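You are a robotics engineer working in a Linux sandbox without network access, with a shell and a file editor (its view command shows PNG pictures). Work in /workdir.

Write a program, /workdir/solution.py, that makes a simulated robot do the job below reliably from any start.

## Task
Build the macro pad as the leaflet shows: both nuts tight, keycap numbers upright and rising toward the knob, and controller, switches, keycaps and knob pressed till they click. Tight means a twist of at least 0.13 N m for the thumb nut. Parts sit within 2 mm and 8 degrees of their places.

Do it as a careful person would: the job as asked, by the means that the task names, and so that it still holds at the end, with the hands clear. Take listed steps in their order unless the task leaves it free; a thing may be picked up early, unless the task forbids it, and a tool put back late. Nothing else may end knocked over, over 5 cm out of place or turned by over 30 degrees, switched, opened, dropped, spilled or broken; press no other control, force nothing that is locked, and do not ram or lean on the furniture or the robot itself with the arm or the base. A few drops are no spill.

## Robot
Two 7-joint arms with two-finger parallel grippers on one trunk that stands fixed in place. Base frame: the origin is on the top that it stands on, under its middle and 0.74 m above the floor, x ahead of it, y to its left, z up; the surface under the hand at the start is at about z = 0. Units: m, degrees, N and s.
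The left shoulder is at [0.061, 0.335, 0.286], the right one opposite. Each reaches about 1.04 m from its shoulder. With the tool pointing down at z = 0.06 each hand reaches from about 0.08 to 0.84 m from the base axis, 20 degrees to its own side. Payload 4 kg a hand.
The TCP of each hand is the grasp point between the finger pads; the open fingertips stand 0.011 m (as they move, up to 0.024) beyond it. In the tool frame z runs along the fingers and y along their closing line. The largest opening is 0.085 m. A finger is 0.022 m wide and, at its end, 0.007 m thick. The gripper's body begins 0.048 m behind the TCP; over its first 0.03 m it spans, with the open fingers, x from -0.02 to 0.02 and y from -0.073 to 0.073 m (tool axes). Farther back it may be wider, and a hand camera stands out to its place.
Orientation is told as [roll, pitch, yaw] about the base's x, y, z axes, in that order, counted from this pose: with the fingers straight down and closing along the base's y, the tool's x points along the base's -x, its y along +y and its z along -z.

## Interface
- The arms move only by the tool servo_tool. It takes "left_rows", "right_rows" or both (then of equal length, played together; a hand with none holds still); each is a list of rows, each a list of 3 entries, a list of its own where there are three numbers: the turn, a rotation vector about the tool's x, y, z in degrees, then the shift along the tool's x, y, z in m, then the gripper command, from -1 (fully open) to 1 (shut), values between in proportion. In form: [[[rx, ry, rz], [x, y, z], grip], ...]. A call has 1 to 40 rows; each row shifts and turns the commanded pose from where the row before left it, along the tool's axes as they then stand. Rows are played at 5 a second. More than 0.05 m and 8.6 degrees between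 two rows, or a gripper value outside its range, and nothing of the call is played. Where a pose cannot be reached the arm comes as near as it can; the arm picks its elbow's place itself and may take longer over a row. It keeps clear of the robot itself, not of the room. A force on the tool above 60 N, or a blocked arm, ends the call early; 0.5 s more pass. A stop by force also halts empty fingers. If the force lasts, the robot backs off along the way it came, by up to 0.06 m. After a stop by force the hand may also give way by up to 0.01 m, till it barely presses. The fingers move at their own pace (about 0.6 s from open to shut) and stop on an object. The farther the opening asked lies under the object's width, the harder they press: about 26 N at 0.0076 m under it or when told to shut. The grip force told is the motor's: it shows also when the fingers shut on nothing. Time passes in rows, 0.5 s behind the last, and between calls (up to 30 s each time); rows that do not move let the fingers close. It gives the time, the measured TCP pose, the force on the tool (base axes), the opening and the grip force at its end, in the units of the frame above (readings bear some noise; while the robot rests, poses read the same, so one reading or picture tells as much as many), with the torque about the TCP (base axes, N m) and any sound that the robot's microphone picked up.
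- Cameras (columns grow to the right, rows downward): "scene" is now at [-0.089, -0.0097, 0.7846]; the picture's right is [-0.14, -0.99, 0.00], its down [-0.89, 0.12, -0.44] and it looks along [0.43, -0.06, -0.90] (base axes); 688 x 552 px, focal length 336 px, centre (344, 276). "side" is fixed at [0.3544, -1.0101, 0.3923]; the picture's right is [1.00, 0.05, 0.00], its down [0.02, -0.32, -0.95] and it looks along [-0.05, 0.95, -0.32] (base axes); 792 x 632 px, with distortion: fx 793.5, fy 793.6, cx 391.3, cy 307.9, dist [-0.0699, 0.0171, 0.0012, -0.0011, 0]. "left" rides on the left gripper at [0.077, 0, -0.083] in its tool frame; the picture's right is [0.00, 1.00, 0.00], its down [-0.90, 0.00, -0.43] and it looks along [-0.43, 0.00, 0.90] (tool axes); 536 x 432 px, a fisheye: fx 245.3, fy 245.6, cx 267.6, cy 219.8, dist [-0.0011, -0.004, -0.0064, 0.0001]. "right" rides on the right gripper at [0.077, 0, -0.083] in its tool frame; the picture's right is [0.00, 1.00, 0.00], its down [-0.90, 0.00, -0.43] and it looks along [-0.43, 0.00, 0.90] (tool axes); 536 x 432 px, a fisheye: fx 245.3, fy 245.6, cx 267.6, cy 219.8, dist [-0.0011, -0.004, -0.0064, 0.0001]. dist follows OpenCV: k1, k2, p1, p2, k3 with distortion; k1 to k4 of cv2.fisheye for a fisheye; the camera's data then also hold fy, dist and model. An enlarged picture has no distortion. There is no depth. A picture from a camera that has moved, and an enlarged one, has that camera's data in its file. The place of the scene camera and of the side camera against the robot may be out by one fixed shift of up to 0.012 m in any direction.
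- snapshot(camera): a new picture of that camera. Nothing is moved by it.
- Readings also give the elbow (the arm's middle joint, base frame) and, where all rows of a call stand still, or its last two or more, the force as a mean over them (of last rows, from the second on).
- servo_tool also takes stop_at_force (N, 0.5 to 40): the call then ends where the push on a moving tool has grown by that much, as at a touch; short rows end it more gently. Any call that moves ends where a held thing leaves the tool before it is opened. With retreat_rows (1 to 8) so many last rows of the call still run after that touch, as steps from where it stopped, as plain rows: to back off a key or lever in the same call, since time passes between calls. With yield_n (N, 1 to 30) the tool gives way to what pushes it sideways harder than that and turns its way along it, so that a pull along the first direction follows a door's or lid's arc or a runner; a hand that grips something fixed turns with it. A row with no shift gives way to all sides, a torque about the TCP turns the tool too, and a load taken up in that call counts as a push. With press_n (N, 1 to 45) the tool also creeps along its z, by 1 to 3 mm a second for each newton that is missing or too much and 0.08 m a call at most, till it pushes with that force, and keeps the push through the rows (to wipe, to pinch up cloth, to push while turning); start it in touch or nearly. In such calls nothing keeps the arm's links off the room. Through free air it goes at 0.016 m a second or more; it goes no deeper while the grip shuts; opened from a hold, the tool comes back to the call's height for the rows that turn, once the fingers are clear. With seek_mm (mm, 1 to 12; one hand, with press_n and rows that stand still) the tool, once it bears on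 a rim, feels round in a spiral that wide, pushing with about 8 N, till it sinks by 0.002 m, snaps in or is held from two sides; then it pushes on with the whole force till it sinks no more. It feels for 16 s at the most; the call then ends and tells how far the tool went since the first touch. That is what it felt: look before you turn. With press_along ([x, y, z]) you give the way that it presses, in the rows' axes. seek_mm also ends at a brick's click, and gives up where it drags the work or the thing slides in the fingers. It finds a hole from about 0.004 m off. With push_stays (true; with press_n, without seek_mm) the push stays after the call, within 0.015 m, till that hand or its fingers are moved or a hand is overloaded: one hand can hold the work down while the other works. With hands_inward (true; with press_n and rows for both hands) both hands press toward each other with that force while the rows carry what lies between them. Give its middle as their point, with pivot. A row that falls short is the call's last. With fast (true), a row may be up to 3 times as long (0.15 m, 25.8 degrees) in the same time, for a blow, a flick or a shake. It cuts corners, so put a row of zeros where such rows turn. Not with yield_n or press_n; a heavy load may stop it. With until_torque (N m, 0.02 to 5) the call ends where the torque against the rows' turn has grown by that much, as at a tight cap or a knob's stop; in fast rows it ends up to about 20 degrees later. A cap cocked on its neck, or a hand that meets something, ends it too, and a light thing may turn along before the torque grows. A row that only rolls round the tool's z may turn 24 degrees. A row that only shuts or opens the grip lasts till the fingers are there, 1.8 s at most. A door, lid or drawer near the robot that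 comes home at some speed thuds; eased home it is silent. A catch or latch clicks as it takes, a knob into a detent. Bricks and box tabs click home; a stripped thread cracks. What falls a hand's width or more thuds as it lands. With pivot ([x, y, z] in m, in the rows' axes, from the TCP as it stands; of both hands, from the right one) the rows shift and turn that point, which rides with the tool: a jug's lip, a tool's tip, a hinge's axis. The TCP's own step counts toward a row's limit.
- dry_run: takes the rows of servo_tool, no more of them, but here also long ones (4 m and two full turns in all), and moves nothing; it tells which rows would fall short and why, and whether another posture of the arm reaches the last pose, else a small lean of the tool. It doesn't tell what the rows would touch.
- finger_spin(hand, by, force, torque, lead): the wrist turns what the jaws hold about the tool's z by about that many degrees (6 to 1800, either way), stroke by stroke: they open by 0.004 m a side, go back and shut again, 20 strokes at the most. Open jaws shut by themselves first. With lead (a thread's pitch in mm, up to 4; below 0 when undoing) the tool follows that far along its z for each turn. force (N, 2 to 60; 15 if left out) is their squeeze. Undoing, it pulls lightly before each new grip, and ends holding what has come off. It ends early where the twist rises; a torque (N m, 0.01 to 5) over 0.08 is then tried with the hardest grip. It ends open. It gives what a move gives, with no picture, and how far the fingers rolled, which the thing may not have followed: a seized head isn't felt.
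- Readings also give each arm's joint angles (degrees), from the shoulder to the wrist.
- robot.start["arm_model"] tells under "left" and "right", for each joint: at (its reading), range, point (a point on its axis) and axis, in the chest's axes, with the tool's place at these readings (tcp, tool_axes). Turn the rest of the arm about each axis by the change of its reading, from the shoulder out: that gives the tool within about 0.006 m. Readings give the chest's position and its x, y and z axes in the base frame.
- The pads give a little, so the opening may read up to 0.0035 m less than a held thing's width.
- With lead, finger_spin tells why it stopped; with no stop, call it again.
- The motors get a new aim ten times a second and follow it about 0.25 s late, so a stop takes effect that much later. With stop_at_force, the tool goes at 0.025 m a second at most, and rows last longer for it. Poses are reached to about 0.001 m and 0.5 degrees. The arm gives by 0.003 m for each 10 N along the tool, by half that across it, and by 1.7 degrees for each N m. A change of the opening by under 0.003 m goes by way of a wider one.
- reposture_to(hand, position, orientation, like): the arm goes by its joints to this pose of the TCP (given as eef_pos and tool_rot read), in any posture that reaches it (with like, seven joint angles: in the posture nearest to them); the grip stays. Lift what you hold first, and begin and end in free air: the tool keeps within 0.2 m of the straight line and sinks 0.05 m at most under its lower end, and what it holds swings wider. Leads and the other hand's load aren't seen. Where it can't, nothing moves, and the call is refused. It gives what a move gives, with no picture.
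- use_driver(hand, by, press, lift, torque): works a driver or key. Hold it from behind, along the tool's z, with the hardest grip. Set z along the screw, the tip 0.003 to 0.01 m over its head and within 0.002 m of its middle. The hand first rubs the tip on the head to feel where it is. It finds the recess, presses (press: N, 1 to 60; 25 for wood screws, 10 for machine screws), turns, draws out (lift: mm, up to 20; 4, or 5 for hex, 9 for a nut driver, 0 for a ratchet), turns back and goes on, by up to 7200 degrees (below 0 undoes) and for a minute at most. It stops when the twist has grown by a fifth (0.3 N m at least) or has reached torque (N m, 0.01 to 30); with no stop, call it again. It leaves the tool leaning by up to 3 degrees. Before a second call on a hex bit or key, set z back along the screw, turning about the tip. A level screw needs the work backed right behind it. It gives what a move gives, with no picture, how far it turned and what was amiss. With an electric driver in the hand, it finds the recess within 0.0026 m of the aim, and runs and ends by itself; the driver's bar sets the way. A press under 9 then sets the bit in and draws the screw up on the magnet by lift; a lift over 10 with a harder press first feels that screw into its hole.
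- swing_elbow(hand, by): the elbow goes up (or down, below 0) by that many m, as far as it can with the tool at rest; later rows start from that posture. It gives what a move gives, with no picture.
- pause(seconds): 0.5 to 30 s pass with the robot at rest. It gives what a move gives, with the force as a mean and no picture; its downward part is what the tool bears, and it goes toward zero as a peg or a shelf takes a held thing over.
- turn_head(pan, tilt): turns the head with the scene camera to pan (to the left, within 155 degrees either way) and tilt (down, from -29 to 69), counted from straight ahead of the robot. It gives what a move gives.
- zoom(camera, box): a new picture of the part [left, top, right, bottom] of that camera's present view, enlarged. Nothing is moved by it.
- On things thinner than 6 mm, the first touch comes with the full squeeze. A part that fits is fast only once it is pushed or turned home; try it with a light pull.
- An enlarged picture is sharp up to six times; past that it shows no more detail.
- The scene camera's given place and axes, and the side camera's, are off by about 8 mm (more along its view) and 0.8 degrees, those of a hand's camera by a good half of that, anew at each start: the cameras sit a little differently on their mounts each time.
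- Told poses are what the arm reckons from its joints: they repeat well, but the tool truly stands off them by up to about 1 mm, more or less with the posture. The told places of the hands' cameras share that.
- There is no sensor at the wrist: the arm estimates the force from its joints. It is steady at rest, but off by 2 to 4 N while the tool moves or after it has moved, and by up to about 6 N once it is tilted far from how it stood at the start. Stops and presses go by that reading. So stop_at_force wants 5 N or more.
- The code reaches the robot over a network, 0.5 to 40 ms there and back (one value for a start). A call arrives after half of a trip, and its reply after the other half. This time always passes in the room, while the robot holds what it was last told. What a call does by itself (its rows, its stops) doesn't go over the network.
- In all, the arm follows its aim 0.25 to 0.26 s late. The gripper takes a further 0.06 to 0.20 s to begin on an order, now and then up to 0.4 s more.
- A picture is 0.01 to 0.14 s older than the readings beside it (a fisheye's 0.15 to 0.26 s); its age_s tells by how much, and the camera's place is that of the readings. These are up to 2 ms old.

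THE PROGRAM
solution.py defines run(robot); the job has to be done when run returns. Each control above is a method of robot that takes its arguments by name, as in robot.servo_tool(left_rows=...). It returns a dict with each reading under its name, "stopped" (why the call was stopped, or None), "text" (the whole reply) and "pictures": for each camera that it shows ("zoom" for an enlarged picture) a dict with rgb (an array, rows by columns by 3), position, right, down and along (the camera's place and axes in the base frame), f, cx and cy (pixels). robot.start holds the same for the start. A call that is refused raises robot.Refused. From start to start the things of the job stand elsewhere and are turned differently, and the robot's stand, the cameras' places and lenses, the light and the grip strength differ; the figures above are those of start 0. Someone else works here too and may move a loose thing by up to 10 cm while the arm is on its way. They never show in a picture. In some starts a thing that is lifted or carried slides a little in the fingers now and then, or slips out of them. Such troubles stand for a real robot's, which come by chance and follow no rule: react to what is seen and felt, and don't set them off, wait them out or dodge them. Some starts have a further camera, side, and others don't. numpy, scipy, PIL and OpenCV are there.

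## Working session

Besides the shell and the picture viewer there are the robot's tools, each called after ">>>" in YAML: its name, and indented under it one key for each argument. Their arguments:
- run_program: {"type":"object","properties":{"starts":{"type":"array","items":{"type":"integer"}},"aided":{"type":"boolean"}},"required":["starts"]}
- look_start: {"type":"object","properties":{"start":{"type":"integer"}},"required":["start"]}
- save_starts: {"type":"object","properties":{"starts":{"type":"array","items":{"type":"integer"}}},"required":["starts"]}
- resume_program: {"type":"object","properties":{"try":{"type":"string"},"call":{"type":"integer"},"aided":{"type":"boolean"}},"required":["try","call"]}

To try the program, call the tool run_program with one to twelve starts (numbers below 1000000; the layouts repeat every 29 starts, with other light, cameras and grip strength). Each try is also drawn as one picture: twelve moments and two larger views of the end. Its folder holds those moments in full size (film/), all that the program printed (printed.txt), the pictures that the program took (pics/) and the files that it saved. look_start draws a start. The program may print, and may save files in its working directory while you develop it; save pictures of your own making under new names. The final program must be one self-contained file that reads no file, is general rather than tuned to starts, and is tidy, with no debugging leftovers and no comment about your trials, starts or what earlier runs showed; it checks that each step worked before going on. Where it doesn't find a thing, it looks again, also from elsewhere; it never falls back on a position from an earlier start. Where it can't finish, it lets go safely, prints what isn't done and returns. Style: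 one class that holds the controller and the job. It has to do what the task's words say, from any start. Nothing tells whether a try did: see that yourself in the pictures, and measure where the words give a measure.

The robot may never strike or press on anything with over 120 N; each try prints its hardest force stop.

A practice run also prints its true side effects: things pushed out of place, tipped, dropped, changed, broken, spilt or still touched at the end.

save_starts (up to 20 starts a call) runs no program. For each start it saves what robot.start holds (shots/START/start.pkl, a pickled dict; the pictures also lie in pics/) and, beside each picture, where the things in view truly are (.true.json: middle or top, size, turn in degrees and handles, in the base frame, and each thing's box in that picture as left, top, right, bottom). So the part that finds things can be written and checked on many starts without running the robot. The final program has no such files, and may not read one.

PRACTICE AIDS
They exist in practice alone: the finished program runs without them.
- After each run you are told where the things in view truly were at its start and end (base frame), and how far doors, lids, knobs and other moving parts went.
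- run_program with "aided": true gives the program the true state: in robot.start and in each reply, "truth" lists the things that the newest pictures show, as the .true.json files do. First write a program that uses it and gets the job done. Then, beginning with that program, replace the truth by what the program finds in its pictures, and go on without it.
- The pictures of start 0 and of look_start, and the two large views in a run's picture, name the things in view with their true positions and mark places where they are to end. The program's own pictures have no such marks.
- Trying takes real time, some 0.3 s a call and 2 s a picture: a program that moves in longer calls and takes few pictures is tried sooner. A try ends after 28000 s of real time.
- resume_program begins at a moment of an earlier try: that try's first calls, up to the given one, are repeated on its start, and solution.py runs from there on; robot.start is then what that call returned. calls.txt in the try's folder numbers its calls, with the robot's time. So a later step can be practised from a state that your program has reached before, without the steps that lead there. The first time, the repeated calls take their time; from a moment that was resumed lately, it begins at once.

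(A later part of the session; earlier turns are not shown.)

```bash
cd /workdir; cat src/p4_arm.py src/p6a_robot.py
```

```text
# ---------------------------------------------------------------- the arms

HANDS = ("left", "right")
SIDE = {"left": 1, "right": -1}
UPPER_ARM, FOREARM, WRIST_TO_TCP = 0.4208, 0.3143, 0.3095
JOINT_SIGNS = {"left": np.array([-1, 1, 1, 1, 1, 1, 1]), "right": np.array([1, 1, -1, 1, -1, 1, -1])}
JOINT_LOW = np.array([-170, -120, -170, 14, -170, -112, -168])
JOINT_HIGH = np.array([170, 120, 170, 141, 170, 112, 168])
POINTING_DOWN = turn("y", 180)
FULL_OPENING = 0.085
PARKED = np.array([0, -5, 0, 50, 0, 105, 90.0])
CAMERA = frame(np.array([[0, -0.9026, -0.4304], [1, 0, 0], [0, -0.4304, 0.9026]]), [0.077, 0, -0.083])
TRAVEL_HEIGHT = 0.1
ARM_GIVE = 0.3 * MM  # along the tool, for each N
SEARCH_PLACES = [(0.15, 0.48), (0.15, 0.18), (0.4, 0.45), (0.4, 0.15), (0.0, 0.5), (0.0, 0.16), (0.6, 0.42),
                 (0.15, -0.48), (0.15, -0.18), (0.4, -0.45), (0.4, -0.15), (0.0, -0.5), (0.0, -0.16), (0.6, -0.42)]


def shoulder(hand):
    return np.array([0.06, 0.33 * SIDE[hand], 0.2858])


def skeleton(hand, joints):
    """Elbow, wrist and tool pose at these joint angles."""
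    q = joints * JOINT_SIGNS[hand]
    elbow = shift(*shoulder(hand)) @ turn("z", q[0]) @ turn("y", q[1]) @ shift(z=UPPER_ARM)
    wrist = elbow @ turn("z", q[2]) @ turn("y", q[3]) @ shift(z=FOREARM)
    tool = wrist @ turn("z", q[4]) @ turn("y", q[5]) @ turn("z", q[6] + 180) @ shift(z=WRIST_TO_TCP)
    return elbow[:3, 3], wrist[:3, 3], tool


def ball_angles(axes, share):
    """Turns about z, y and z that give the axes: the way with the smaller turns, the last weighed by `share`."""
    first = np.degrees(np.arctan2(axes[1, 2], axes[0, 2]))
    second = np.degrees(np.arccos(np.clip(axes[2, 2], -1, 1)))
    third = np.degrees(np.arctan2(axes[2, 1], -axes[2, 0]))
    if (1 - share) * abs(first) + share * abs(third) > 90:
        return first - np.copysign(180, first), -second, third - np.copysign(180, third)
    return first, second, third


def posture(hand, tool, swivel):
    """Joint angles for the tool pose, with the elbow swung inward by `swivel` degrees; None if out of range."""
    span = tool[:3, 3] - WRIST_TO_TCP * tool[:3, 2] - shoulder(hand)
    length = np.linalg.norm(span)
    bend = (length ** 2 - UPPER_ARM ** 2 - FOREARM ** 2) / (2 * UPPER_ARM * FOREARM)
    if abs(bend) >= 1:
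        return None
    bend = np.degrees(np.arccos(bend))
    lift = np.degrees(np.arccos((length ** 2 + UPPER_ARM ** 2 - FOREARM ** 2) / (2 * length * UPPER_ARM)))
    upper = (turn("z", np.degrees(np.arctan2(span[1], span[0]))) @ turn("y", np.degrees(np.arccos(span[2] / length)))
             @ turn("z", swivel * SIDE[hand]) @ turn("y", -lift))
    rest = inverse(upper @ turn("y", bend)) @ tool @ turn("z", 180)
    joints = np.r_[ball_angles(upper, 0.5), bend, ball_angles(rest, 0.0)] * JOINT_SIGNS[hand]
    return joints if (joints > JOINT_LOW).all() and (joints < JOINT_HIGH).all() else None


def follow(hand, joints, step):
    """The joint angles after a small step of the tool, which the arm shares out with the least motion."""
    tool = skeleton(hand, joints)[2]
    slopes = np.array([difference(skeleton(hand, joints + change)[2], tool) for change in 0.1 * np.eye(7)]).T / 0.1
    return joints + np.linalg.pinv(slopes) @ step


def robot_solids():
    """The mast with its foot and bracket, and the arms' fixed columns."""
    return [solid(None, ring(49, sides=12), 0, 45), solid(None, ring(40, sides=12), 45, 300),
            block(0, 0.074, -0.021, 0.021, 0.117, 0.087),
            solid(None, ring(25, (-20, 0), 8), 110, 850, ring(70, (-150, 0), 8))] + [
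        solid(None, ring(48, shoulder(hand)[:2] / MM, 12), 0, 340) for hand in HANDS]


def hand_balls(opening):
    """Balls (x, y, z, radius) in the tool's frame that fill the hand; the first four are the fingertips."""
    tip, balls = finger_reach(opening), []
    for side in (-1, 1):
        balls[:0] = [(x, side * (opening / 2 + 0.005), tip - 0.008, 0.008) for x in (-0.005, 0.005)]
        balls += [(0, side * (opening / 2 + 0.014), -0.022, 0.016), (0, side * (0.043 + 0.1 * opening), -0.052, 0.021),
                  (0.045, side * 0.025, -0.17, 0.024)]
    return np.array(balls + [(0, 0, -0.06, 0.025), (0, 0, -0.105, 0.038), (0, 0, -0.145, 0.044), (0, 0, -0.195, 0.044),
                             (0, 0, -0.25, 0.044), (0.083, 0, -0.098, 0.018), (0.055, 0, -0.115, 0.012)])


def arm_balls(hand, joints):
    """Balls in the base frame that fill the arm from the elbow's side of the shoulder to the wrist."""
    elbow, wrist, _ = skeleton(hand, joints)
    upper = np.linspace(shoulder(hand), elbow, 6)[2:]
    return np.vstack([np.c_[upper, np.full(4, 0.062)], np.c_[np.linspace(elbow, wrist, 5)[1:], np.full(4, 0.058)]])


def upright_tool(place, yaw, lean=0.0):
    """The tool pointing down at a place, its camera toward `yaw`; a lean above zero lifts the camera."""
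    return shift(*place) @ turn("z", yaw + 180) @ POINTING_DOWN @ turn("y", lean)


def grasps(part, pose, for_seat):
    """Ways to grip the part where it lies: the tool's pose, the part's width, the lean and how well it is held."""
    support = 0.0 if part.long else max(apply(pose, part.model.corners)[:, 2].min(), 0.0)
    across, deep = np.meshgrid(np.arange(-8, 8.1, 2) * MM, np.arange(-12, 6.1, 0.4) * MM, indexing="ij")
    for by, half_width, half_length in part.sides:
        face = pose @ turn("z", by)
        if abs(face[2, 0]) > (0.4 if part.long else 0.15):
            continue
        tip, length = finger_reach(2 * half_width * MM), min(half_length, 11) * MM
        centre = apply(face, [0, 0, part.band.mean()])
        band = apply(face, [(0, y, z) for y in np.linspace(-length, length, 7) for z in np.linspace(*part.band, 5)])
        for yaw in (heading(face) - 90, heading(face) + 90):
            level = upright_tool(centre, yaw)
            own = np.degrees(np.arctan2(-pose[:3, 2] @ level[:3, 0], -pose[:3, 2] @ level[:3, 2]))
            leans = {round(own + more) for more in (0, 10, -10, 20, -20, 31, -31, 42, -42)} if for_seat else set()
            for lean in sorted(leans or {0, 15, -15, 30, -25, 45, 55}):
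                if not -36 <= lean <= 58:
                    continue
                start = upright_tool(centre, yaw, lean) @ shift(z=-tip)
                offsets = np.stack([across, np.zeros_like(across), deep], -1)
                corners = apply(start, offsets[..., None, :] + [(-0.011, 0, tip), (0.011, 0, tip)])
                free = corners[..., 2].min(-1) > support + 0.7 * MM
                if for_seat:
                    free &= apply(inverse(pose), corners)[..., 2].min(-1) > part.lowest
                inside = apply(inverse(start), band) - offsets[..., None, :]
                bite = np.minimum(0.011 - np.abs(inside[..., 0]), tip - inside[..., 2])
                holds = np.clip(bite / (3 * MM), 0, 1).mean(-1) * free
                for i, j in enumerate(np.argmax(holds + 0.001 * free * deep / MM, axis=1)):
                    if holds[i, j] > 0.03:
                        yield Record(tool=start @ shift(*offsets[i, j]), width=2 * half_width * MM, lean=lean,
                                     kind=(by, yaw, lean), hold=holds[i, j], offset=across[i, j], slant=lean - own)


def turns_left(pose, seat):
    """By how many degrees a nut can surely still be turned, but at least a short stroke."""
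    return max((pose[2, 3] - seat[2, 3] - 0.4 * MM) / PITCH * 360, 57)


def crowding(part, pose, tool, opening, view):
    """The share of the fingers' room that the view shows taken up by something other than the part."""
    tip = finger_reach(opening)
    points = apply(tool, [(x, side * (opening / 2 + y * MM), tip - z * MM) for side in (-1, 1)
                          for x in np.linspace(-0.012, 0.012, 7) for y, z in ((0, 0), (4, 0), (8, 0), (15, 8))])
    back = inverse(pose)
    points = points[~hidden(part.model, apply(back, points + 2 * (points - view.pose[:3, 3]) * 0.2),
                            apply(back, view.pose[:3, 3]))]
    tints = sample(view.tint, project(view, points)[None])[0] if len(points) else np.zeros((0, 3))
    taken = np.where(unlike(tints, "brown") < 0.5, 0.4, 1.0) * (unlike(tints, "wood") > 0.55)
    return float(taken.sum() / 56)


class MacroPadBuilder:
    """Controls the robot and does the job."""

    def __init__(self, robot):
        self.robot, self.reading, self.kit = robot, robot.start, make_kit()
        self.aim = {hand: self.tool(hand) for hand in HANDS}
        self.opening = dict.fromkeys(HANDS, FULL_OPENING)
        self.lenses = {hand: robot.start["pictures"][hand] for hand in HANDS}
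        self.mount = {hand: np.eye(4) for hand in HANDS}
        self.held = dict.fromkeys(HANDS)
        self.at_rest, self.clicked = True, False
        self.furniture = [block(-1, 2, 0.4, 2, 2), block(0.68, 2, -2, 2, 2), block(0.45, 2, -2, 2, 0.2)]
        self.scene_error = np.eye(4)
        self.room = self.pad = self.assembly = None
        self.fitted, self.surveys, self.visited, self.failed_grasps = [], [], [], []
        self.update_room()

    # ------------------------------------------------------------ readings and plain moves

    def call(self, control, **arguments):
        reply = getattr(self.robot, control)(**arguments)
        dev.called(self, control, arguments, reply)  #dev
        if "left_eef_pos" in reply:
            self.reading = reply
        sounds = "".join(line for line in reply["text"].splitlines() if line.startswith("heard:"))
        self.clicked = (self.clicked or "snap" in sounds or "click" in sounds) and "pop" not in sounds
        return reply

    def tool(self, hand):
        axes = Rotation.from_euler("xyz", self.reading[f"{hand}_tool_rot"], degrees=True).as_matrix()
        return frame(axes, self.reading[f"{hand}_eef_pos"]) @ POINTING_DOWN

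    def joints(self, hand):
        return np.array(self.reading[f"{hand}_joint angles"])

    def width(self, hand):
        return self.reading[f"{hand}_width"]

    def glide(self, hand, goal, speed=0.12, **options):
        """Moves the tool along a straight line; tells why it stopped early, if it did."""
        start, grip = self.aim[hand], 1 - 2 * self.opening[hand] / FULL_OPENING
        step = difference(goal, start)
        count = int(np.clip(np.ceil(max(np.linalg.norm(step[:3]) * 5 / speed, angle(goal, start) / 7)), 1, 40))
        rows = []
        for i in range(count):
            back = moved(start, step * i / count)[:3, :3].T / count
            rows.append([np.degrees(back @ step[3:]).tolist(), (back @ step[:3]).tolist(), float(grip)])
        stopped = self.call("servo_tool", **{f"{hand}_rows": rows}, **options)["stopped"]
        self.aim[hand], self.at_rest = self.tool(hand) if stopped else goal, False
        return stopped

    def nudge(self, hand, goal):
        """Moves the tool until its readings, which friction keeps a little off the aim, agree with the goal."""
        self.glide(hand, goal, 0.05)
        for _ in range(3):
            error = difference(goal, self.tool(hand))
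            if np.linalg.norm(error[:2]) < 0.45 * MM and abs(error[2]) < MM and np.linalg.norm(error[3:]) < 0.007:
                break
            self.glide(hand, moved(goal, 0.7 * error))
            self.aim[hand] = goal

    def roll(self, hand, degrees, advance=0.0):
        """Turns the tool about its own axis, clockwise as it looks, and moves it that far along the axis."""
        count, grip = int(abs(degrees) / 17) + 1, 1 - 2 * self.opening[hand] / FULL_OPENING
        rows = [[[0, 0, float(degrees / count)], [0, 0, float(advance / count)], float(grip)]] * count
        stopped = self.call("servo_tool", **{f"{hand}_rows": rows})["stopped"]
        self.aim[hand] = self.tool(hand) if stopped else self.aim[hand] @ turn("z", degrees) @ shift(z=advance)
        self.at_rest = False
        return stopped

    def set_opening(self, hand, opening):
        self.opening[hand] = min(opening, FULL_OPENING)
        self.glide(hand, self.aim[hand])

    def reposture(self, hand, goal, joints):
        turned = Rotation.from_matrix((goal @ POINTING_DOWN)[:3, :3]).as_euler("xyz", degrees=True)
        stopped = self.call("reposture_to", hand=hand, position=goal[:3, 3].tolist(), orientation=turned.tolist(),
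                            like=joints.tolist())["stopped"]
        self.aim[hand], self.at_rest = self.tool(hand) if stopped else goal, False
        return stopped

    # ------------------------------------------------------------ keeping clear of things

    def update_room(self):
        self.room = edge_model(robot_solids() + placed(self.furniture, self.scene_error), 1000)

    def clearance(self, hand, joints, tool, opening, load=None):
        """The least gap between the arm, with what it holds, and the room."""
        balls = hand_balls(opening)
        balls[:, :3] = apply(tool, balls[:, :3])
        body = balls[4:]
        least = np.min(body[2:, 2] - body[2:, 3]) - 0.012
        balls = np.vstack([balls, arm_balls(hand, joints)])
        if load is not None:
            corners = apply(tool @ load.pose, load.part.model.corners[:8])
            balls = np.vstack([balls, np.c_[corners, np.zeros(8)]])
        return min(least, np.min(gaps(self.room, balls[:, :3]) - balls[:, 3]))

    def column(self, hand, bottom, opening, rise, load=None):
        """A way down to a tool pose: from travelling height along the tool, and the last `rise` straight down."""
        near = raised(bottom, rise)
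        top = near @ shift(z=max(TRAVEL_HEIGHT - near[2, 3], 0) / near[2, 2])
        best = None
        for swivel in (0, 15, -15, 30, -30, 50):
            poses = (bottom, near, top) if rise else (top,)
            ways = [posture(hand, pose, swivel) for pose in poses]
            if any(way is None for way in ways) or np.ptp(ways, axis=0).max() > 40:
                continue
            gap = min(self.clearance(hand, way, pose, opening, load) for way, pose in zip(ways, poses))
            strain = np.max(np.maximum(JOINT_LOW + 10 - ways, ways - (JOINT_HIGH - 10)), initial=0) / 10
            cost = (0.006 * abs(swivel) + 40 * max(0.02 - gap, 0) + 0.4 * strain + 0.02 * max(22 - abs(ways[0][5]), 0))
            if gap > 0.002 and (best is None or cost < best.cost):
                best = Record(hand=hand, bottom=bottom, near=near, top=top, joints=ways[-1], cost=cost, gap=gap)
            if best is not None and best.cost < 0.1:
                break
        return best

    def path_is_clear(self, hand, start, end):
        opening, load = self.width(hand), self.held[hand]
        gaps_, heights = [], []
        for joints in np.linspace(start, end, int(np.abs(end - start).max() / 6) + 3):
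            tool = skeleton(hand, joints)[2]
            gaps_.append(self.clearance(hand, joints, tool, opening, load))
            ends = [(0, 0, 0.024)] if load is None else apply(load.pose, load.part.model.corners[:8])
            heights.append(apply(tool, ends)[:, 2].min())
        return bool(min(gaps_) >= min(gaps_[0] - 0.003, gaps_[-1] - 0.003, 0.015)
                    and min(heights) >= min(heights[0] - 0.004, heights[-1] - 0.004, 0.065))

    def routes(self, hand, start, end, seed):
        """Ways through free air between two postures, each as the postures on the way; the plainer ones first."""
        if self.path_is_clear(hand, start, end):
            yield []
        chance, firsts, lasts = np.random.default_rng(seed), [], []
        for i in range(300):
            spread = np.array([30, 15, 8, 20, 10, 15, 60]) * (0.2 + i / 150 + seed / 4)
            via = start + (end - start) * chance.uniform(0.2, 0.8) + [0, -10, 0, 0, 0, 5, 0] + chance.normal(0, spread)
            via = np.clip(via, JOINT_LOW, JOINT_HIGH)
            tool = skeleton(hand, via)[2]
            if tool[2, 3] > TRAVEL_HEIGHT and self.clearance(hand, via, tool, self.width(hand), self.held[hand]) > 0.022:
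                first, last = self.path_is_clear(hand, start, via), self.path_is_clear(hand, via, end)
                if first and last:
                    yield [via]
                firsts, lasts = firsts + [via] * first, lasts + [via] * last
        for pair in itertools.product(firsts[:12], lasts[:12]):
            if self.path_is_clear(hand, *pair):
                yield list(pair)

    def travel(self, hand, goal, joints):
        """Takes the arm through free air to a posture, by a detour where the direct way is not clear."""
        if np.abs(joints - self.joints(hand)).max() < 8 and distance(goal, self.aim[hand]) < 0.06:
            return self.glide(hand, goal) is None
        for attempt in range(5):
            route = next(itertools.islice(self.routes(hand, self.joints(hand), joints, attempt), attempt > 0, None), None)
            if route is None:
                break
            try:
                dev.note("via", *np.round(route)) if route else None  #dev
                stopped = any(self.reposture(hand, skeleton(hand, via)[2], via) for via in route)
                return not (stopped or self.reposture(hand, goal, joints))
            except self.robot.Refused as refusal:  #dev
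                dev.note("refused", np.round(self.joints(hand)), np.round(joints), refusal)  #dev
                continue  #dev
            except self.robot.Refused:
                continue
        dev.note("no path", np.round(self.joints(hand)), np.round(joints))  #dev
        return False

    def is_parked(self, hand):
        return np.abs(self.joints(hand) - PARKED)[:6].max() < 12

    def park(self, hand):
        for _ in range(3):
            if self.is_parked(hand) or self.travel(hand, skeleton(hand, PARKED)[2], PARKED):
                return
            self.glide(hand, self.aim[hand] @ shift(z=-0.05))
        raise RuntimeError(f"the {hand} arm finds no way to its parking place")

    def enter(self, column):
        """Goes to the top of a column, with the other arm out of the way."""
        self.park(HANDS[column.hand == "left"])
        return self.travel(column.hand, column.top, column.joints)

    def leave(self, hand, rise=0.025):
        """Goes straight up, and on along the tool to travelling height."""
        near = raised(self.aim[hand], rise)
        top = near @ shift(z=max(TRAVEL_HEIGHT - near[2, 3], 0) / near[2, 2])
        if tilt(near) < 175:
            self.glide(hand, near, 0.08)
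        self.glide(hand, top)

    def effort(self, column):
        """What it costs to get to a column and work there."""
        return column.cost + 0.002 * np.abs(column.joints - self.joints(column.hand)).max()
```

```bash
cd /workdir; cat src/p6b_look.py src/p6c_carry.py
```

```text
    # ------------------------------------------------------------ looking

    def look(self, hand, point, zoom):
        """An enlarged picture from the hand's camera, centred on a point."""
        if not self.at_rest:
            self.call("pause", seconds=0.5)
            self.at_rest = True
        tool, lens = self.tool(hand), self.lenses[hand]
        x, y, z = apply(inverse(tool @ CAMERA @ self.mount[hand]), point)
        size = np.array(lens["rgb"].shape[1::-1])
        half = size / 2 / zoom
        middle = (lens["cx"], lens["cy"]) + lens["f"] * np.arctan2(np.hypot(x, y), z) * unit(np.array([x, y]))
        middle = np.clip(middle, half, size - half)
        box = np.round(np.r_[middle - half, middle + half]).astype(int).tolist()
        picture = self.call("zoom", camera=hand, box=box)["pictures"]["zoom"]
        view = make_view(picture, camera_pose(picture) @ self.mount[hand])
        view.covers = [(fingers_shape(self.width(hand)), tool)]
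        return view

    def calibrate(self, hand):
        """Finds where the hand's camera truly sits, from how it sees the finger pads."""
        self.set_opening(hand, 0.028)
        for _ in range(3):
            self.mount[hand] = np.eye(4)
            view = self.look(hand, apply(self.tool(hand), [0, 0, 0.004]), 3.2)
            view.covers, view.pose = [], inverse(self.tool(hand)) @ view.pose
            pads = pads_shape(self.width(hand))
            offsets = itertools.product(np.arange(-9, 9.1, 1), np.arange(-9, 9.1, 1), (-8, 0, 8))
            starts = [shift(*CAMERA[:3, :3] @ offset * MM) for offset in offsets]
            starts.sort(key=lambda start: -match(pads, start, [view], 5, 120))
            poses = [fit(pads, start, [view], (4, 4, 4, 0.4, 0.4, 0.4), (6, 4, 2, 1.3)) for start in starts[:25]]
            pose = max(poses, key=lambda pose: match(pads, pose, [view]))
            dev.show(f"pads_{hand}", view, [(pads, pose)], match(pads, pose, [view]), difference(pose, np.eye(4))[:3] / MM)  #dev
            if match(pads, pose, [view]) > 0.6:
                self.mount[hand] = inverse(view.pose) @ inverse(pose) @ view.pose
                return
            self.glide(hand, self.aim[hand] @ turn("z", -20))
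        raise RuntimeError(f"the {hand} camera does not make out the fingers")

    def survey(self):
        """Looks over the table with the head's camera; the first time, it also measures the room."""
        for hand in HANDS:
            self.park(hand)
        self.call("turn_head", pan=0, tilt=66)
        self.call("pause", seconds=0.5)
        whole = add_tints(make_view(self.call("snapshot", camera="scene")["pictures"]["scene"]))
        if not self.surveys:
            self.furniture = measure_room(whole)
            self.update_room()
        self.surveys, self.visited = [whole], []
        for x, y in itertools.product((0.14, 0.46), (-0.42, 0, 0.42)):
            corners = project(whole, [(x + a * 0.18, y + b * 0.24, 0) for a in (-1, 1) for b in (-1, 1)])
            box = np.clip(np.r_[corners.min(0), corners.max(0)], 0, np.tile(whole.size, 2)).round().astype(int)
            picture = self.call("zoom", camera="scene", box=box.tolist())["pictures"]["zoom"]
            self.surveys.append(add_tints(make_view(picture)))
        for view in self.surveys:
            view.pose = self.scene_error @ view.pose

    def in_plain_sight(self, place, view):
        """Whether neither the robot nor the furniture stands between a place and the camera."""
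        ray = np.linspace(place, view.pose[:3, 3], 60)[:40]
        return place[0] > -0.08 and gaps(self.room, ray).min() > 0.004

    def sightings(self, part, views, least):
        """Spots in the views where the part may lie, the likeliest first."""
        known = [apply(self.pad @ seat, other.middle) for other, seat in self.fitted if not other.long]
        known += [place for name, place in self.visited if name in (part.name, None)]
        found = []
        for view in views:
            found += [spot for spot in spots(part, view) if spot.score > least and self.in_plain_sight(spot.place, view)]
        result = []
        for spot in sorted(found, key=lambda spot: -spot.score):
            if part.long or all(np.linalg.norm((spot.place - place)[:2]) > 0.017 for place in known):
                known.append(spot.place)
                result.append(spot)
        return result

    def hover(self, place, height, hands):
        """Brings a camera over a place, at about that height, and tells whose it is."""
        options = []
        for hand, yaw, lean, off in itertools.product(hands, range(0, 360, 30), (0, 20, -20), (10, 35)):
            tool = upright_tool((0, 0, 0), yaw, lean)
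            sight = apply(tool @ turn("y", -off), UP)
            tool = shift(*(place - sight * height - apply(tool, CAMERA[:3, 3]))) @ tool
            column = self.column(hand, tool, self.width(hand), 0, self.held[hand])
            if column is not None:
                cost = self.effort(column) + 0.01 * (abs(lean) + abs(off - lean - 10)) + 1.5 * hands.index(hand)
                options.append((cost, column))
        for _, column in sorted(options, key=lambda option: option[0])[:3]:
            if self.enter(column):
                return column.hand
        return None

    def hands_for(self, *places):
        """Both hands, first the one that reaches the places more easily."""
        def trouble(hand):
            spans = [np.linalg.norm((place - shoulder(hand))[:2]) for place in places]
            return sum(max(0.27 - span, 0) + 2 * max(span - 0.68, 0) + 0.02 * span for span in spans) \
                + 0.01 * self.is_parked(hand)
        return sorted(HANDS, key=trouble)

    def inspect(self, part, place, hands):
        """Looks for the part at a place, and round it; gives its pose and the wide view, or None."""
        hand = self.hover(place, 0.33 if part.long else 0.2, hands)
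        if hand is None:
            return None
        wide = add_tints(self.look(hand, place, 2))
        self.surveys.append(wide)
        options = self.sightings(part, [wide], 0.25)
        options.sort(key=lambda spot: 4 * np.linalg.norm(spot.place - place) - spot.score)
        for spot in options[:3]:
            if np.linalg.norm(spot.place - place) > 0.14:
                continue
            close = wide if part.long else self.look(hand, spot.place, 6)
            found = recognise(part, spot, wide, close)
            dev.show(part.name, close, [(part.model, found.pose)], found.edges, found.colours, spot.score, dev.pp(found.pose))  #dev
            rivals = [colour_fit(cap, found.pose, found.patch, 1).share for cap in self.kit.caps if part.legend]
            dev.note("rivals", rivals) if rivals else None  #dev
            if found.edges > part.clear and found.colours >= max([0.25, *rivals]):
                found.view, found.hand, found.read = wide, hand, False
                if part.legend and tilt(found.pose) < 45:
                    found.pose, lead = read_legend(found.pose, close)
                    dev.note("legend", lead, dev.pp(found.pose))  #dev
                    found.read = lead > 0.1
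                return found
            self.visited.append((part.name, spot.place))
        return None

    def find(self, part, near=None, seat=None):
        """Finds the part: near where it last was, where the pictures show its colour, then from place to place."""
        def try_at(place):
            found = self.inspect(part, place, self.hands_for(place, place if seat is None else seat[:3, 3]))
            self.visited += [] if found else [(part.name, place)]
            return found

        def try_sightings(views, least, most):
            for _ in range(most):
                options = self.sightings(part, views, least)
                if part.long:
                    tried = [place for name, place in self.visited if name == part.name]
                    options = [spot for spot in options
                               if all(np.linalg.norm(spot.place - place) > 0.03 for place in tried)]
                if not options:
                    return None
                found = try_at(options[0].place)
                if found:
                    return found
            return None

        found = near is not None and try_at(np.r_[near[:2], 0.01])
        found = found or try_sightings(self.surveys[:1] if part.long else self.surveys[1:7], 0.35, 3)
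        if not found:
            self.survey()
            found = try_sightings(self.surveys[:1] if part.long else self.surveys[1:7], 0.35, 3)
        for x, y in () if found else SEARCH_PLACES:
            place = np.array([x, y, 0.01])
            hand = self.hover(place, 0.34, self.hands_for(place))
            found = hand and try_sightings([add_tints(self.look(hand, place, 2))], 0.28, 2)
            if found:
                break
        if not found:
            raise RuntimeError(f"the {part.name} is nowhere to be seen")
        return found

    # ------------------------------------------------------------ planning

    def known_column(self, memo, hand, bottom, opening, rise, load=None):
        """As `column`, but tool poses that differ by only a few mm share one answer."""
        key = (hand, load is None, *np.round(bottom[:3, :3].ravel() * 30), *np.round(bottom[:3, 3] * 3))
        if key not in memo:
            memo[key] = self.column(hand, bottom, opening, rise, load)
        return memo[key]

    def seating(self, hand, load, seat, memo=None, after=None):
        """The best way to bring a held part to its seat: the column, the part's turn, and where to let go."""
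        part, best = load.part, None
        fingers = fingers_shape(load.width + 4 * MM).points
        fingers = fingers[fingers[:, 2] > -0.005]
        for by in [0] if part.legend else np.arange(0, 360, part.likeness):
            tool = seat @ turn("z", by) @ inverse(load.pose)
            if tilt(tool) < (177 if part is self.kit.nut else 130):
                continue
            arguments = hand, self.pad @ tool, load.width, part.entry + 0.009, load
            column = self.column(*arguments) if memo is None else self.known_column(memo, *arguments)
            if column is None:
                continue
            cost = column.cost + 0.002 * np.abs(column.joints - (self.joints(hand) if after is None else after)).max()
            if best is not None and cost >= best.cost:
                continue
            for height in np.arange(max(part.slack[0], 0), part.slack[1] + 0.1 * MM, 0.5 * MM):
                gap = gaps(self.assembly, apply(raised(tool, height), fingers)).min()
                if gap > 0.3 * MM:
                    beside = gaps(self.assembly, apply(raised(tool, height + 1.5 * MM), fingers)).min()
                    cost += 0.3 * max(1.5 - beside / MM, 0)
                    if best is None or cost < best.cost:
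                        best = Record(column=column, target=seat @ turn("z", by), height=height, cost=cost)
                    break
        return best

    def plan_grasp(self, part, found, seat):
        """The best grip on a part; with a seat, one from which it can be set in without being put down."""
        options = list(grasps(part, found.pose, seat is not None))
        if part is self.kit.nut and seat is not None:
            options = [grasp for grasp in options if abs(grasp.lean) < 2 and abs(grasp.offset) < MM]
        if not options:
            return None
        firmest = max(grasp.hold for grasp in options)
        for grasp in options:
            grasp.opening = grasp.width + (0.014 if part.long else 0.009)
            grasp.cost = (2 * (1 - grasp.hold / firmest) + 0.03 * abs(grasp.offset) / MM + 0.02 * max(-grasp.lean, 0)
                          + 0.005 * abs(grasp.lean) + 4 * crowding(part, found.pose, grasp.tool, grasp.opening, found.view))
            if seat is not None:
                grasp.cost += 0.02 * abs(grasp.slant) + 0.02 * max(-grasp.slant, 0)
            else:
                grasp.cost += 0.03 * self.righted(part, inverse(grasp.tool) @ found.pose)[0][0]
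            grasp.cost += 1.5 * sum(np.linalg.norm(grasp.tool - tool) < 0.3 for tool in self.failed_grasps)
        memo, best = {}, None
        for grasp in sorted(options, key=lambda grasp: grasp.cost):
            if best is not None and grasp.cost + 0.1 > best.cost:
                break
            load = Record(part=part, pose=inverse(grasp.tool) @ found.pose, width=grasp.width, clear=found.edges)
            for hand in HANDS:
                column = self.known_column(memo, hand, grasp.tool, grasp.opening, 0.025)
                if column is None:
                    continue
                cost = grasp.cost + self.effort(column) + 0.4 * (hand != found.hand)
                if best is not None and cost >= best.cost:
                    continue
                way = Record(cost=0) if seat is None else self.seating(hand, load, seat, memo, column.joints)
                if way is not None and (best is None or cost + way.cost < best.cost):
                    exact = self.column(hand, grasp.tool, grasp.opening, 0.025)
                    best = Record(grasp=grasp, column=exact, load=load, cost=cost + way.cost) if exact else best
        return best

    def righted(self, part, grip):
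        """The tool's leans for putting a held part down, with how far from lying well it then is; the best first."""
        calm = 31.3 if part is self.kit.switch else 0
        return sorted((abs(tilt(upright_tool((0, 0, 0), 0, lean) @ grip) - calm) + 0.02 * abs(lean), lean)
                      for lean in range(-36, 59, 2))

    # ------------------------------------------------------------ picking up and putting down

    def holds(self, hand):
        """Whether the fingers, by their opening, still hold their part."""
        if self.held[hand] and self.width(hand) < 0.55 * self.held[hand].width:
            self.held[hand] = None
        return self.held[hand] is not None

    def look_at_held(self, hand):
        load = self.held[hand]
        pose, part = self.tool(hand) @ load.pose, load.part
        if part.long:
            return [self.look(hand, apply(self.tool(hand), (x, 0, 0.02)), 3) for x in (0.085, 0)]
        return [self.look(hand, apply(pose, part.middle), 6)]

    def measure_held(self, hand, views=None):
        """Measures the held part anew, for it may have slid or swung between the pads; tells whether it could."""
        if not self.holds(hand):
            return False
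        load, views = self.held[hand], views or self.look_at_held(hand)
        part, tool = load.part, self.tool(hand)
        leeway = (5, 1, 4, 4, 6, 1) if part.long else (3, 0.6, 3, 5, 10, 2)
        pivot = shift(*apply(load.pose, [0, 0, part.band.mean()]))
        rocked = [turn("x", by) @ inverse(pivot) @ load.pose for by in {0, part.taper, -part.taper}]
        near = np.multiply(leeway, (0.4, 1, 0.2, 0.5, 0.4, 1))
        best = max((fit(part.model, tool @ pivot @ pose, views, near, (12, 8, 5, 3, 2, 1.3), tool[:3, :3])
                    for pose in rocked), key=lambda pose: match(part.model, pose, views))
        if match(part.model, best, views) < max(0.55, 0.85 * load.clear):
            slides, swings = (range(-24, 25, 4), range(-33, 34, 3)) if part.long else (range(-8, 9, 2), range(-48, 49, 12))
            starts = [tool @ shift(x * MM, 0, z * MM) @ pivot @ turn("y", by) @ pose
                      for x, by, z, pose in itertools.product(slides, swings, (-3, 0, 3, 6), rocked)]
            other = search(part.model, starts, views, leeway, 4, tool[:3, :3])
            best = max(best, other, key=lambda pose: match(part.model, pose, views))
        clear = match(part.model, best, views)
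        change = difference(inverse(tool) @ best, load.pose)  #dev
        dev.show("held", views[0], [(part.model, best)], clear, change[:3] / MM, np.degrees(change[3:]), self.width(hand))  #dev
        if clear > 0.85 * part.clear:
            load.pose, load.clear = inverse(tool) @ best, clear
        return clear > 0.85 * part.clear

    def look_again(self, hand, part, found):
        """The part's pose as seen from just above it; None if it is no longer there."""
        view = self.look(hand, apply(found.pose, part.middle), 2.2 if part.long else 6)
        if part.long:
            pose = fit(part.model, found.pose, [view], (3, 3, 3, 2, 2, 2))
        else:
            starts = [shift(*np.multiply(step, 2 * MM)) @ found.pose
                      for step in itertools.product(range(-2, 3), range(-2, 3), range(-1, 2))]
            pose = search(part.model, starts, [view], (2, 2, 1, 1, 1, 3), 4)
        dev.show("close", view, [(part.model, pose)], match(part.model, pose, [view]), dev.pp(pose))  #dev
        return pose if match(part.model, pose, [view]) > 0.85 * part.clear else None

    def pick_up(self, part, found, plan):
        """Takes a second, close look at the part, grips it and lifts it; tells whether it is in the hand."""
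        grasp, column, load = plan.grasp, plan.column, plan.load
        hand = column.hand
        dev.note("grasp", hand, grasp.kind, grasp.offset, grasp.hold, grasp.cost, plan.cost, column.gap, np.round(column.joints))  #dev
        if not self.enter(column):
            self.failed_grasps.append(grasp.tool)
            return False
        self.opening[hand] = grasp.opening
        self.glide(hand, column.near, 0.08)
        pose = self.look_again(hand, part, found)
        if pose is None:
            self.leave(hand, 0)
            return False
        centre = apply(inverse(found.pose), apply(grasp.tool, [0, 0, finger_reach(grasp.width)]))
        turned = np.degrees(difference(pose, found.pose)[5])
        goal = shift(*apply(pose, centre)) @ turn("z", turned) @ shift(*-apply(found.pose, centre)) @ grasp.tool
        on_table = apply(pose, [0, 0, part.band[1]])[2] < 4 * MM or part.long and tilt(pose) > 3
        self.nudge(hand, raised(goal, 0.012))
        stopped = self.glide(hand, raised(goal, -4 * MM * on_table), 0.012, stop_at_force=6)
        short = self.tool(hand)[2, 3] - goal[2, 3]
        dev.note("down", stopped, difference(self.tool(hand), goal)[:3] / MM, self.reading[f"{hand}_wrist_force"])  #dev
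        if stopped and short > max(part.band[1] - part.lowest - 1.5 * MM, 2 * MM):
            self.failed_grasps.append(grasp.tool)
            self.leave(hand)
            return False
        self.set_opening(hand, 0)
        load.pose = inverse(self.tool(hand)) @ pose
        load.pose[1, 3] -= apply(load.pose, [0, 0, part.band.mean()])[1]
        self.held[hand] = load
        dev.note("shut", self.width(hand), self.reading[f"{hand}_grasp_force"], self.reading[f"{hand}_wrist_force"])  #dev
        self.glide(hand, raised(self.aim[hand], 0.012), 0.04)
        self.leave(hand, 0.013)
        self.measure_held(hand)
        if not self.holds(hand):
            self.failed_grasps.append(grasp.tool)
        return self.holds(hand)

    def let_go(self, hand):
        if self.held[hand]:
            self.set_opening(hand, self.width(hand) + 6 * MM)
            self.held[hand] = None

    def put_down(self, hand):
        """Lays the held part on a free stretch of the table, as upright as can be; tells where."""
        load = self.held[hand]
        part = load.part
        plan = ground_plan(self.surveys[0], 0, 4 * MM)
        bare = np.uint8((unlike(plan.tint, "wood") < 0.5) & plan.shown)
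        room = cv2.distanceTransform(bare, cv2.DIST_L2, 3) * 4 * MM
        corner, outline = plan.places[0, 0, :2], apply(load.pose, part.model.points[::7])
        places = plan.places[::5, ::5][room[::5, ::5] > 0.025]
        merit = np.linalg.norm(places - (0.33, 0, 0), axis=1) - 3 * np.minimum(room[::5, ::5][room[::5, ::5] > 0.025], 0.06)
        for (_, lean), place in itertools.product(self.righted(part, load.pose)[:30:6], places[np.argsort(merit)][:150]):
            columns = []
            for yaw in range(0, 360, 30):
                tool = upright_tool(place, yaw, lean)
                tips = [(x, 0, finger_reach(load.width)) for x in (-0.011, 0.011)]
                tool = raised(tool, 0.3 * MM - apply(tool, np.vstack([apply(load.pose, part.model.corners), tips]))[:, 2].min())
                cells = np.clip(((apply(tool, outline)[:, :2] - corner) / (4 * MM)).astype(int), 0, np.array(room.shape) - 1)
                if room[tuple(cells.T)].min() > 0.012:
                    columns.append(self.column(hand, tool, load.width + 0.01, 0.025, load))
            columns = sorted((column for column in columns if column), key=self.effort)
            if columns and self.enter(columns[0]):
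                self.glide(hand, columns[0].near, 0.08)
                self.glide(hand, raised(columns[0].bottom, -1 * MM), 0.015, stop_at_force=6)
                self.let_go(hand)
                self.leave(hand)
                return place
        raise RuntimeError(f"there is no free place to put the {part.name} down")
```

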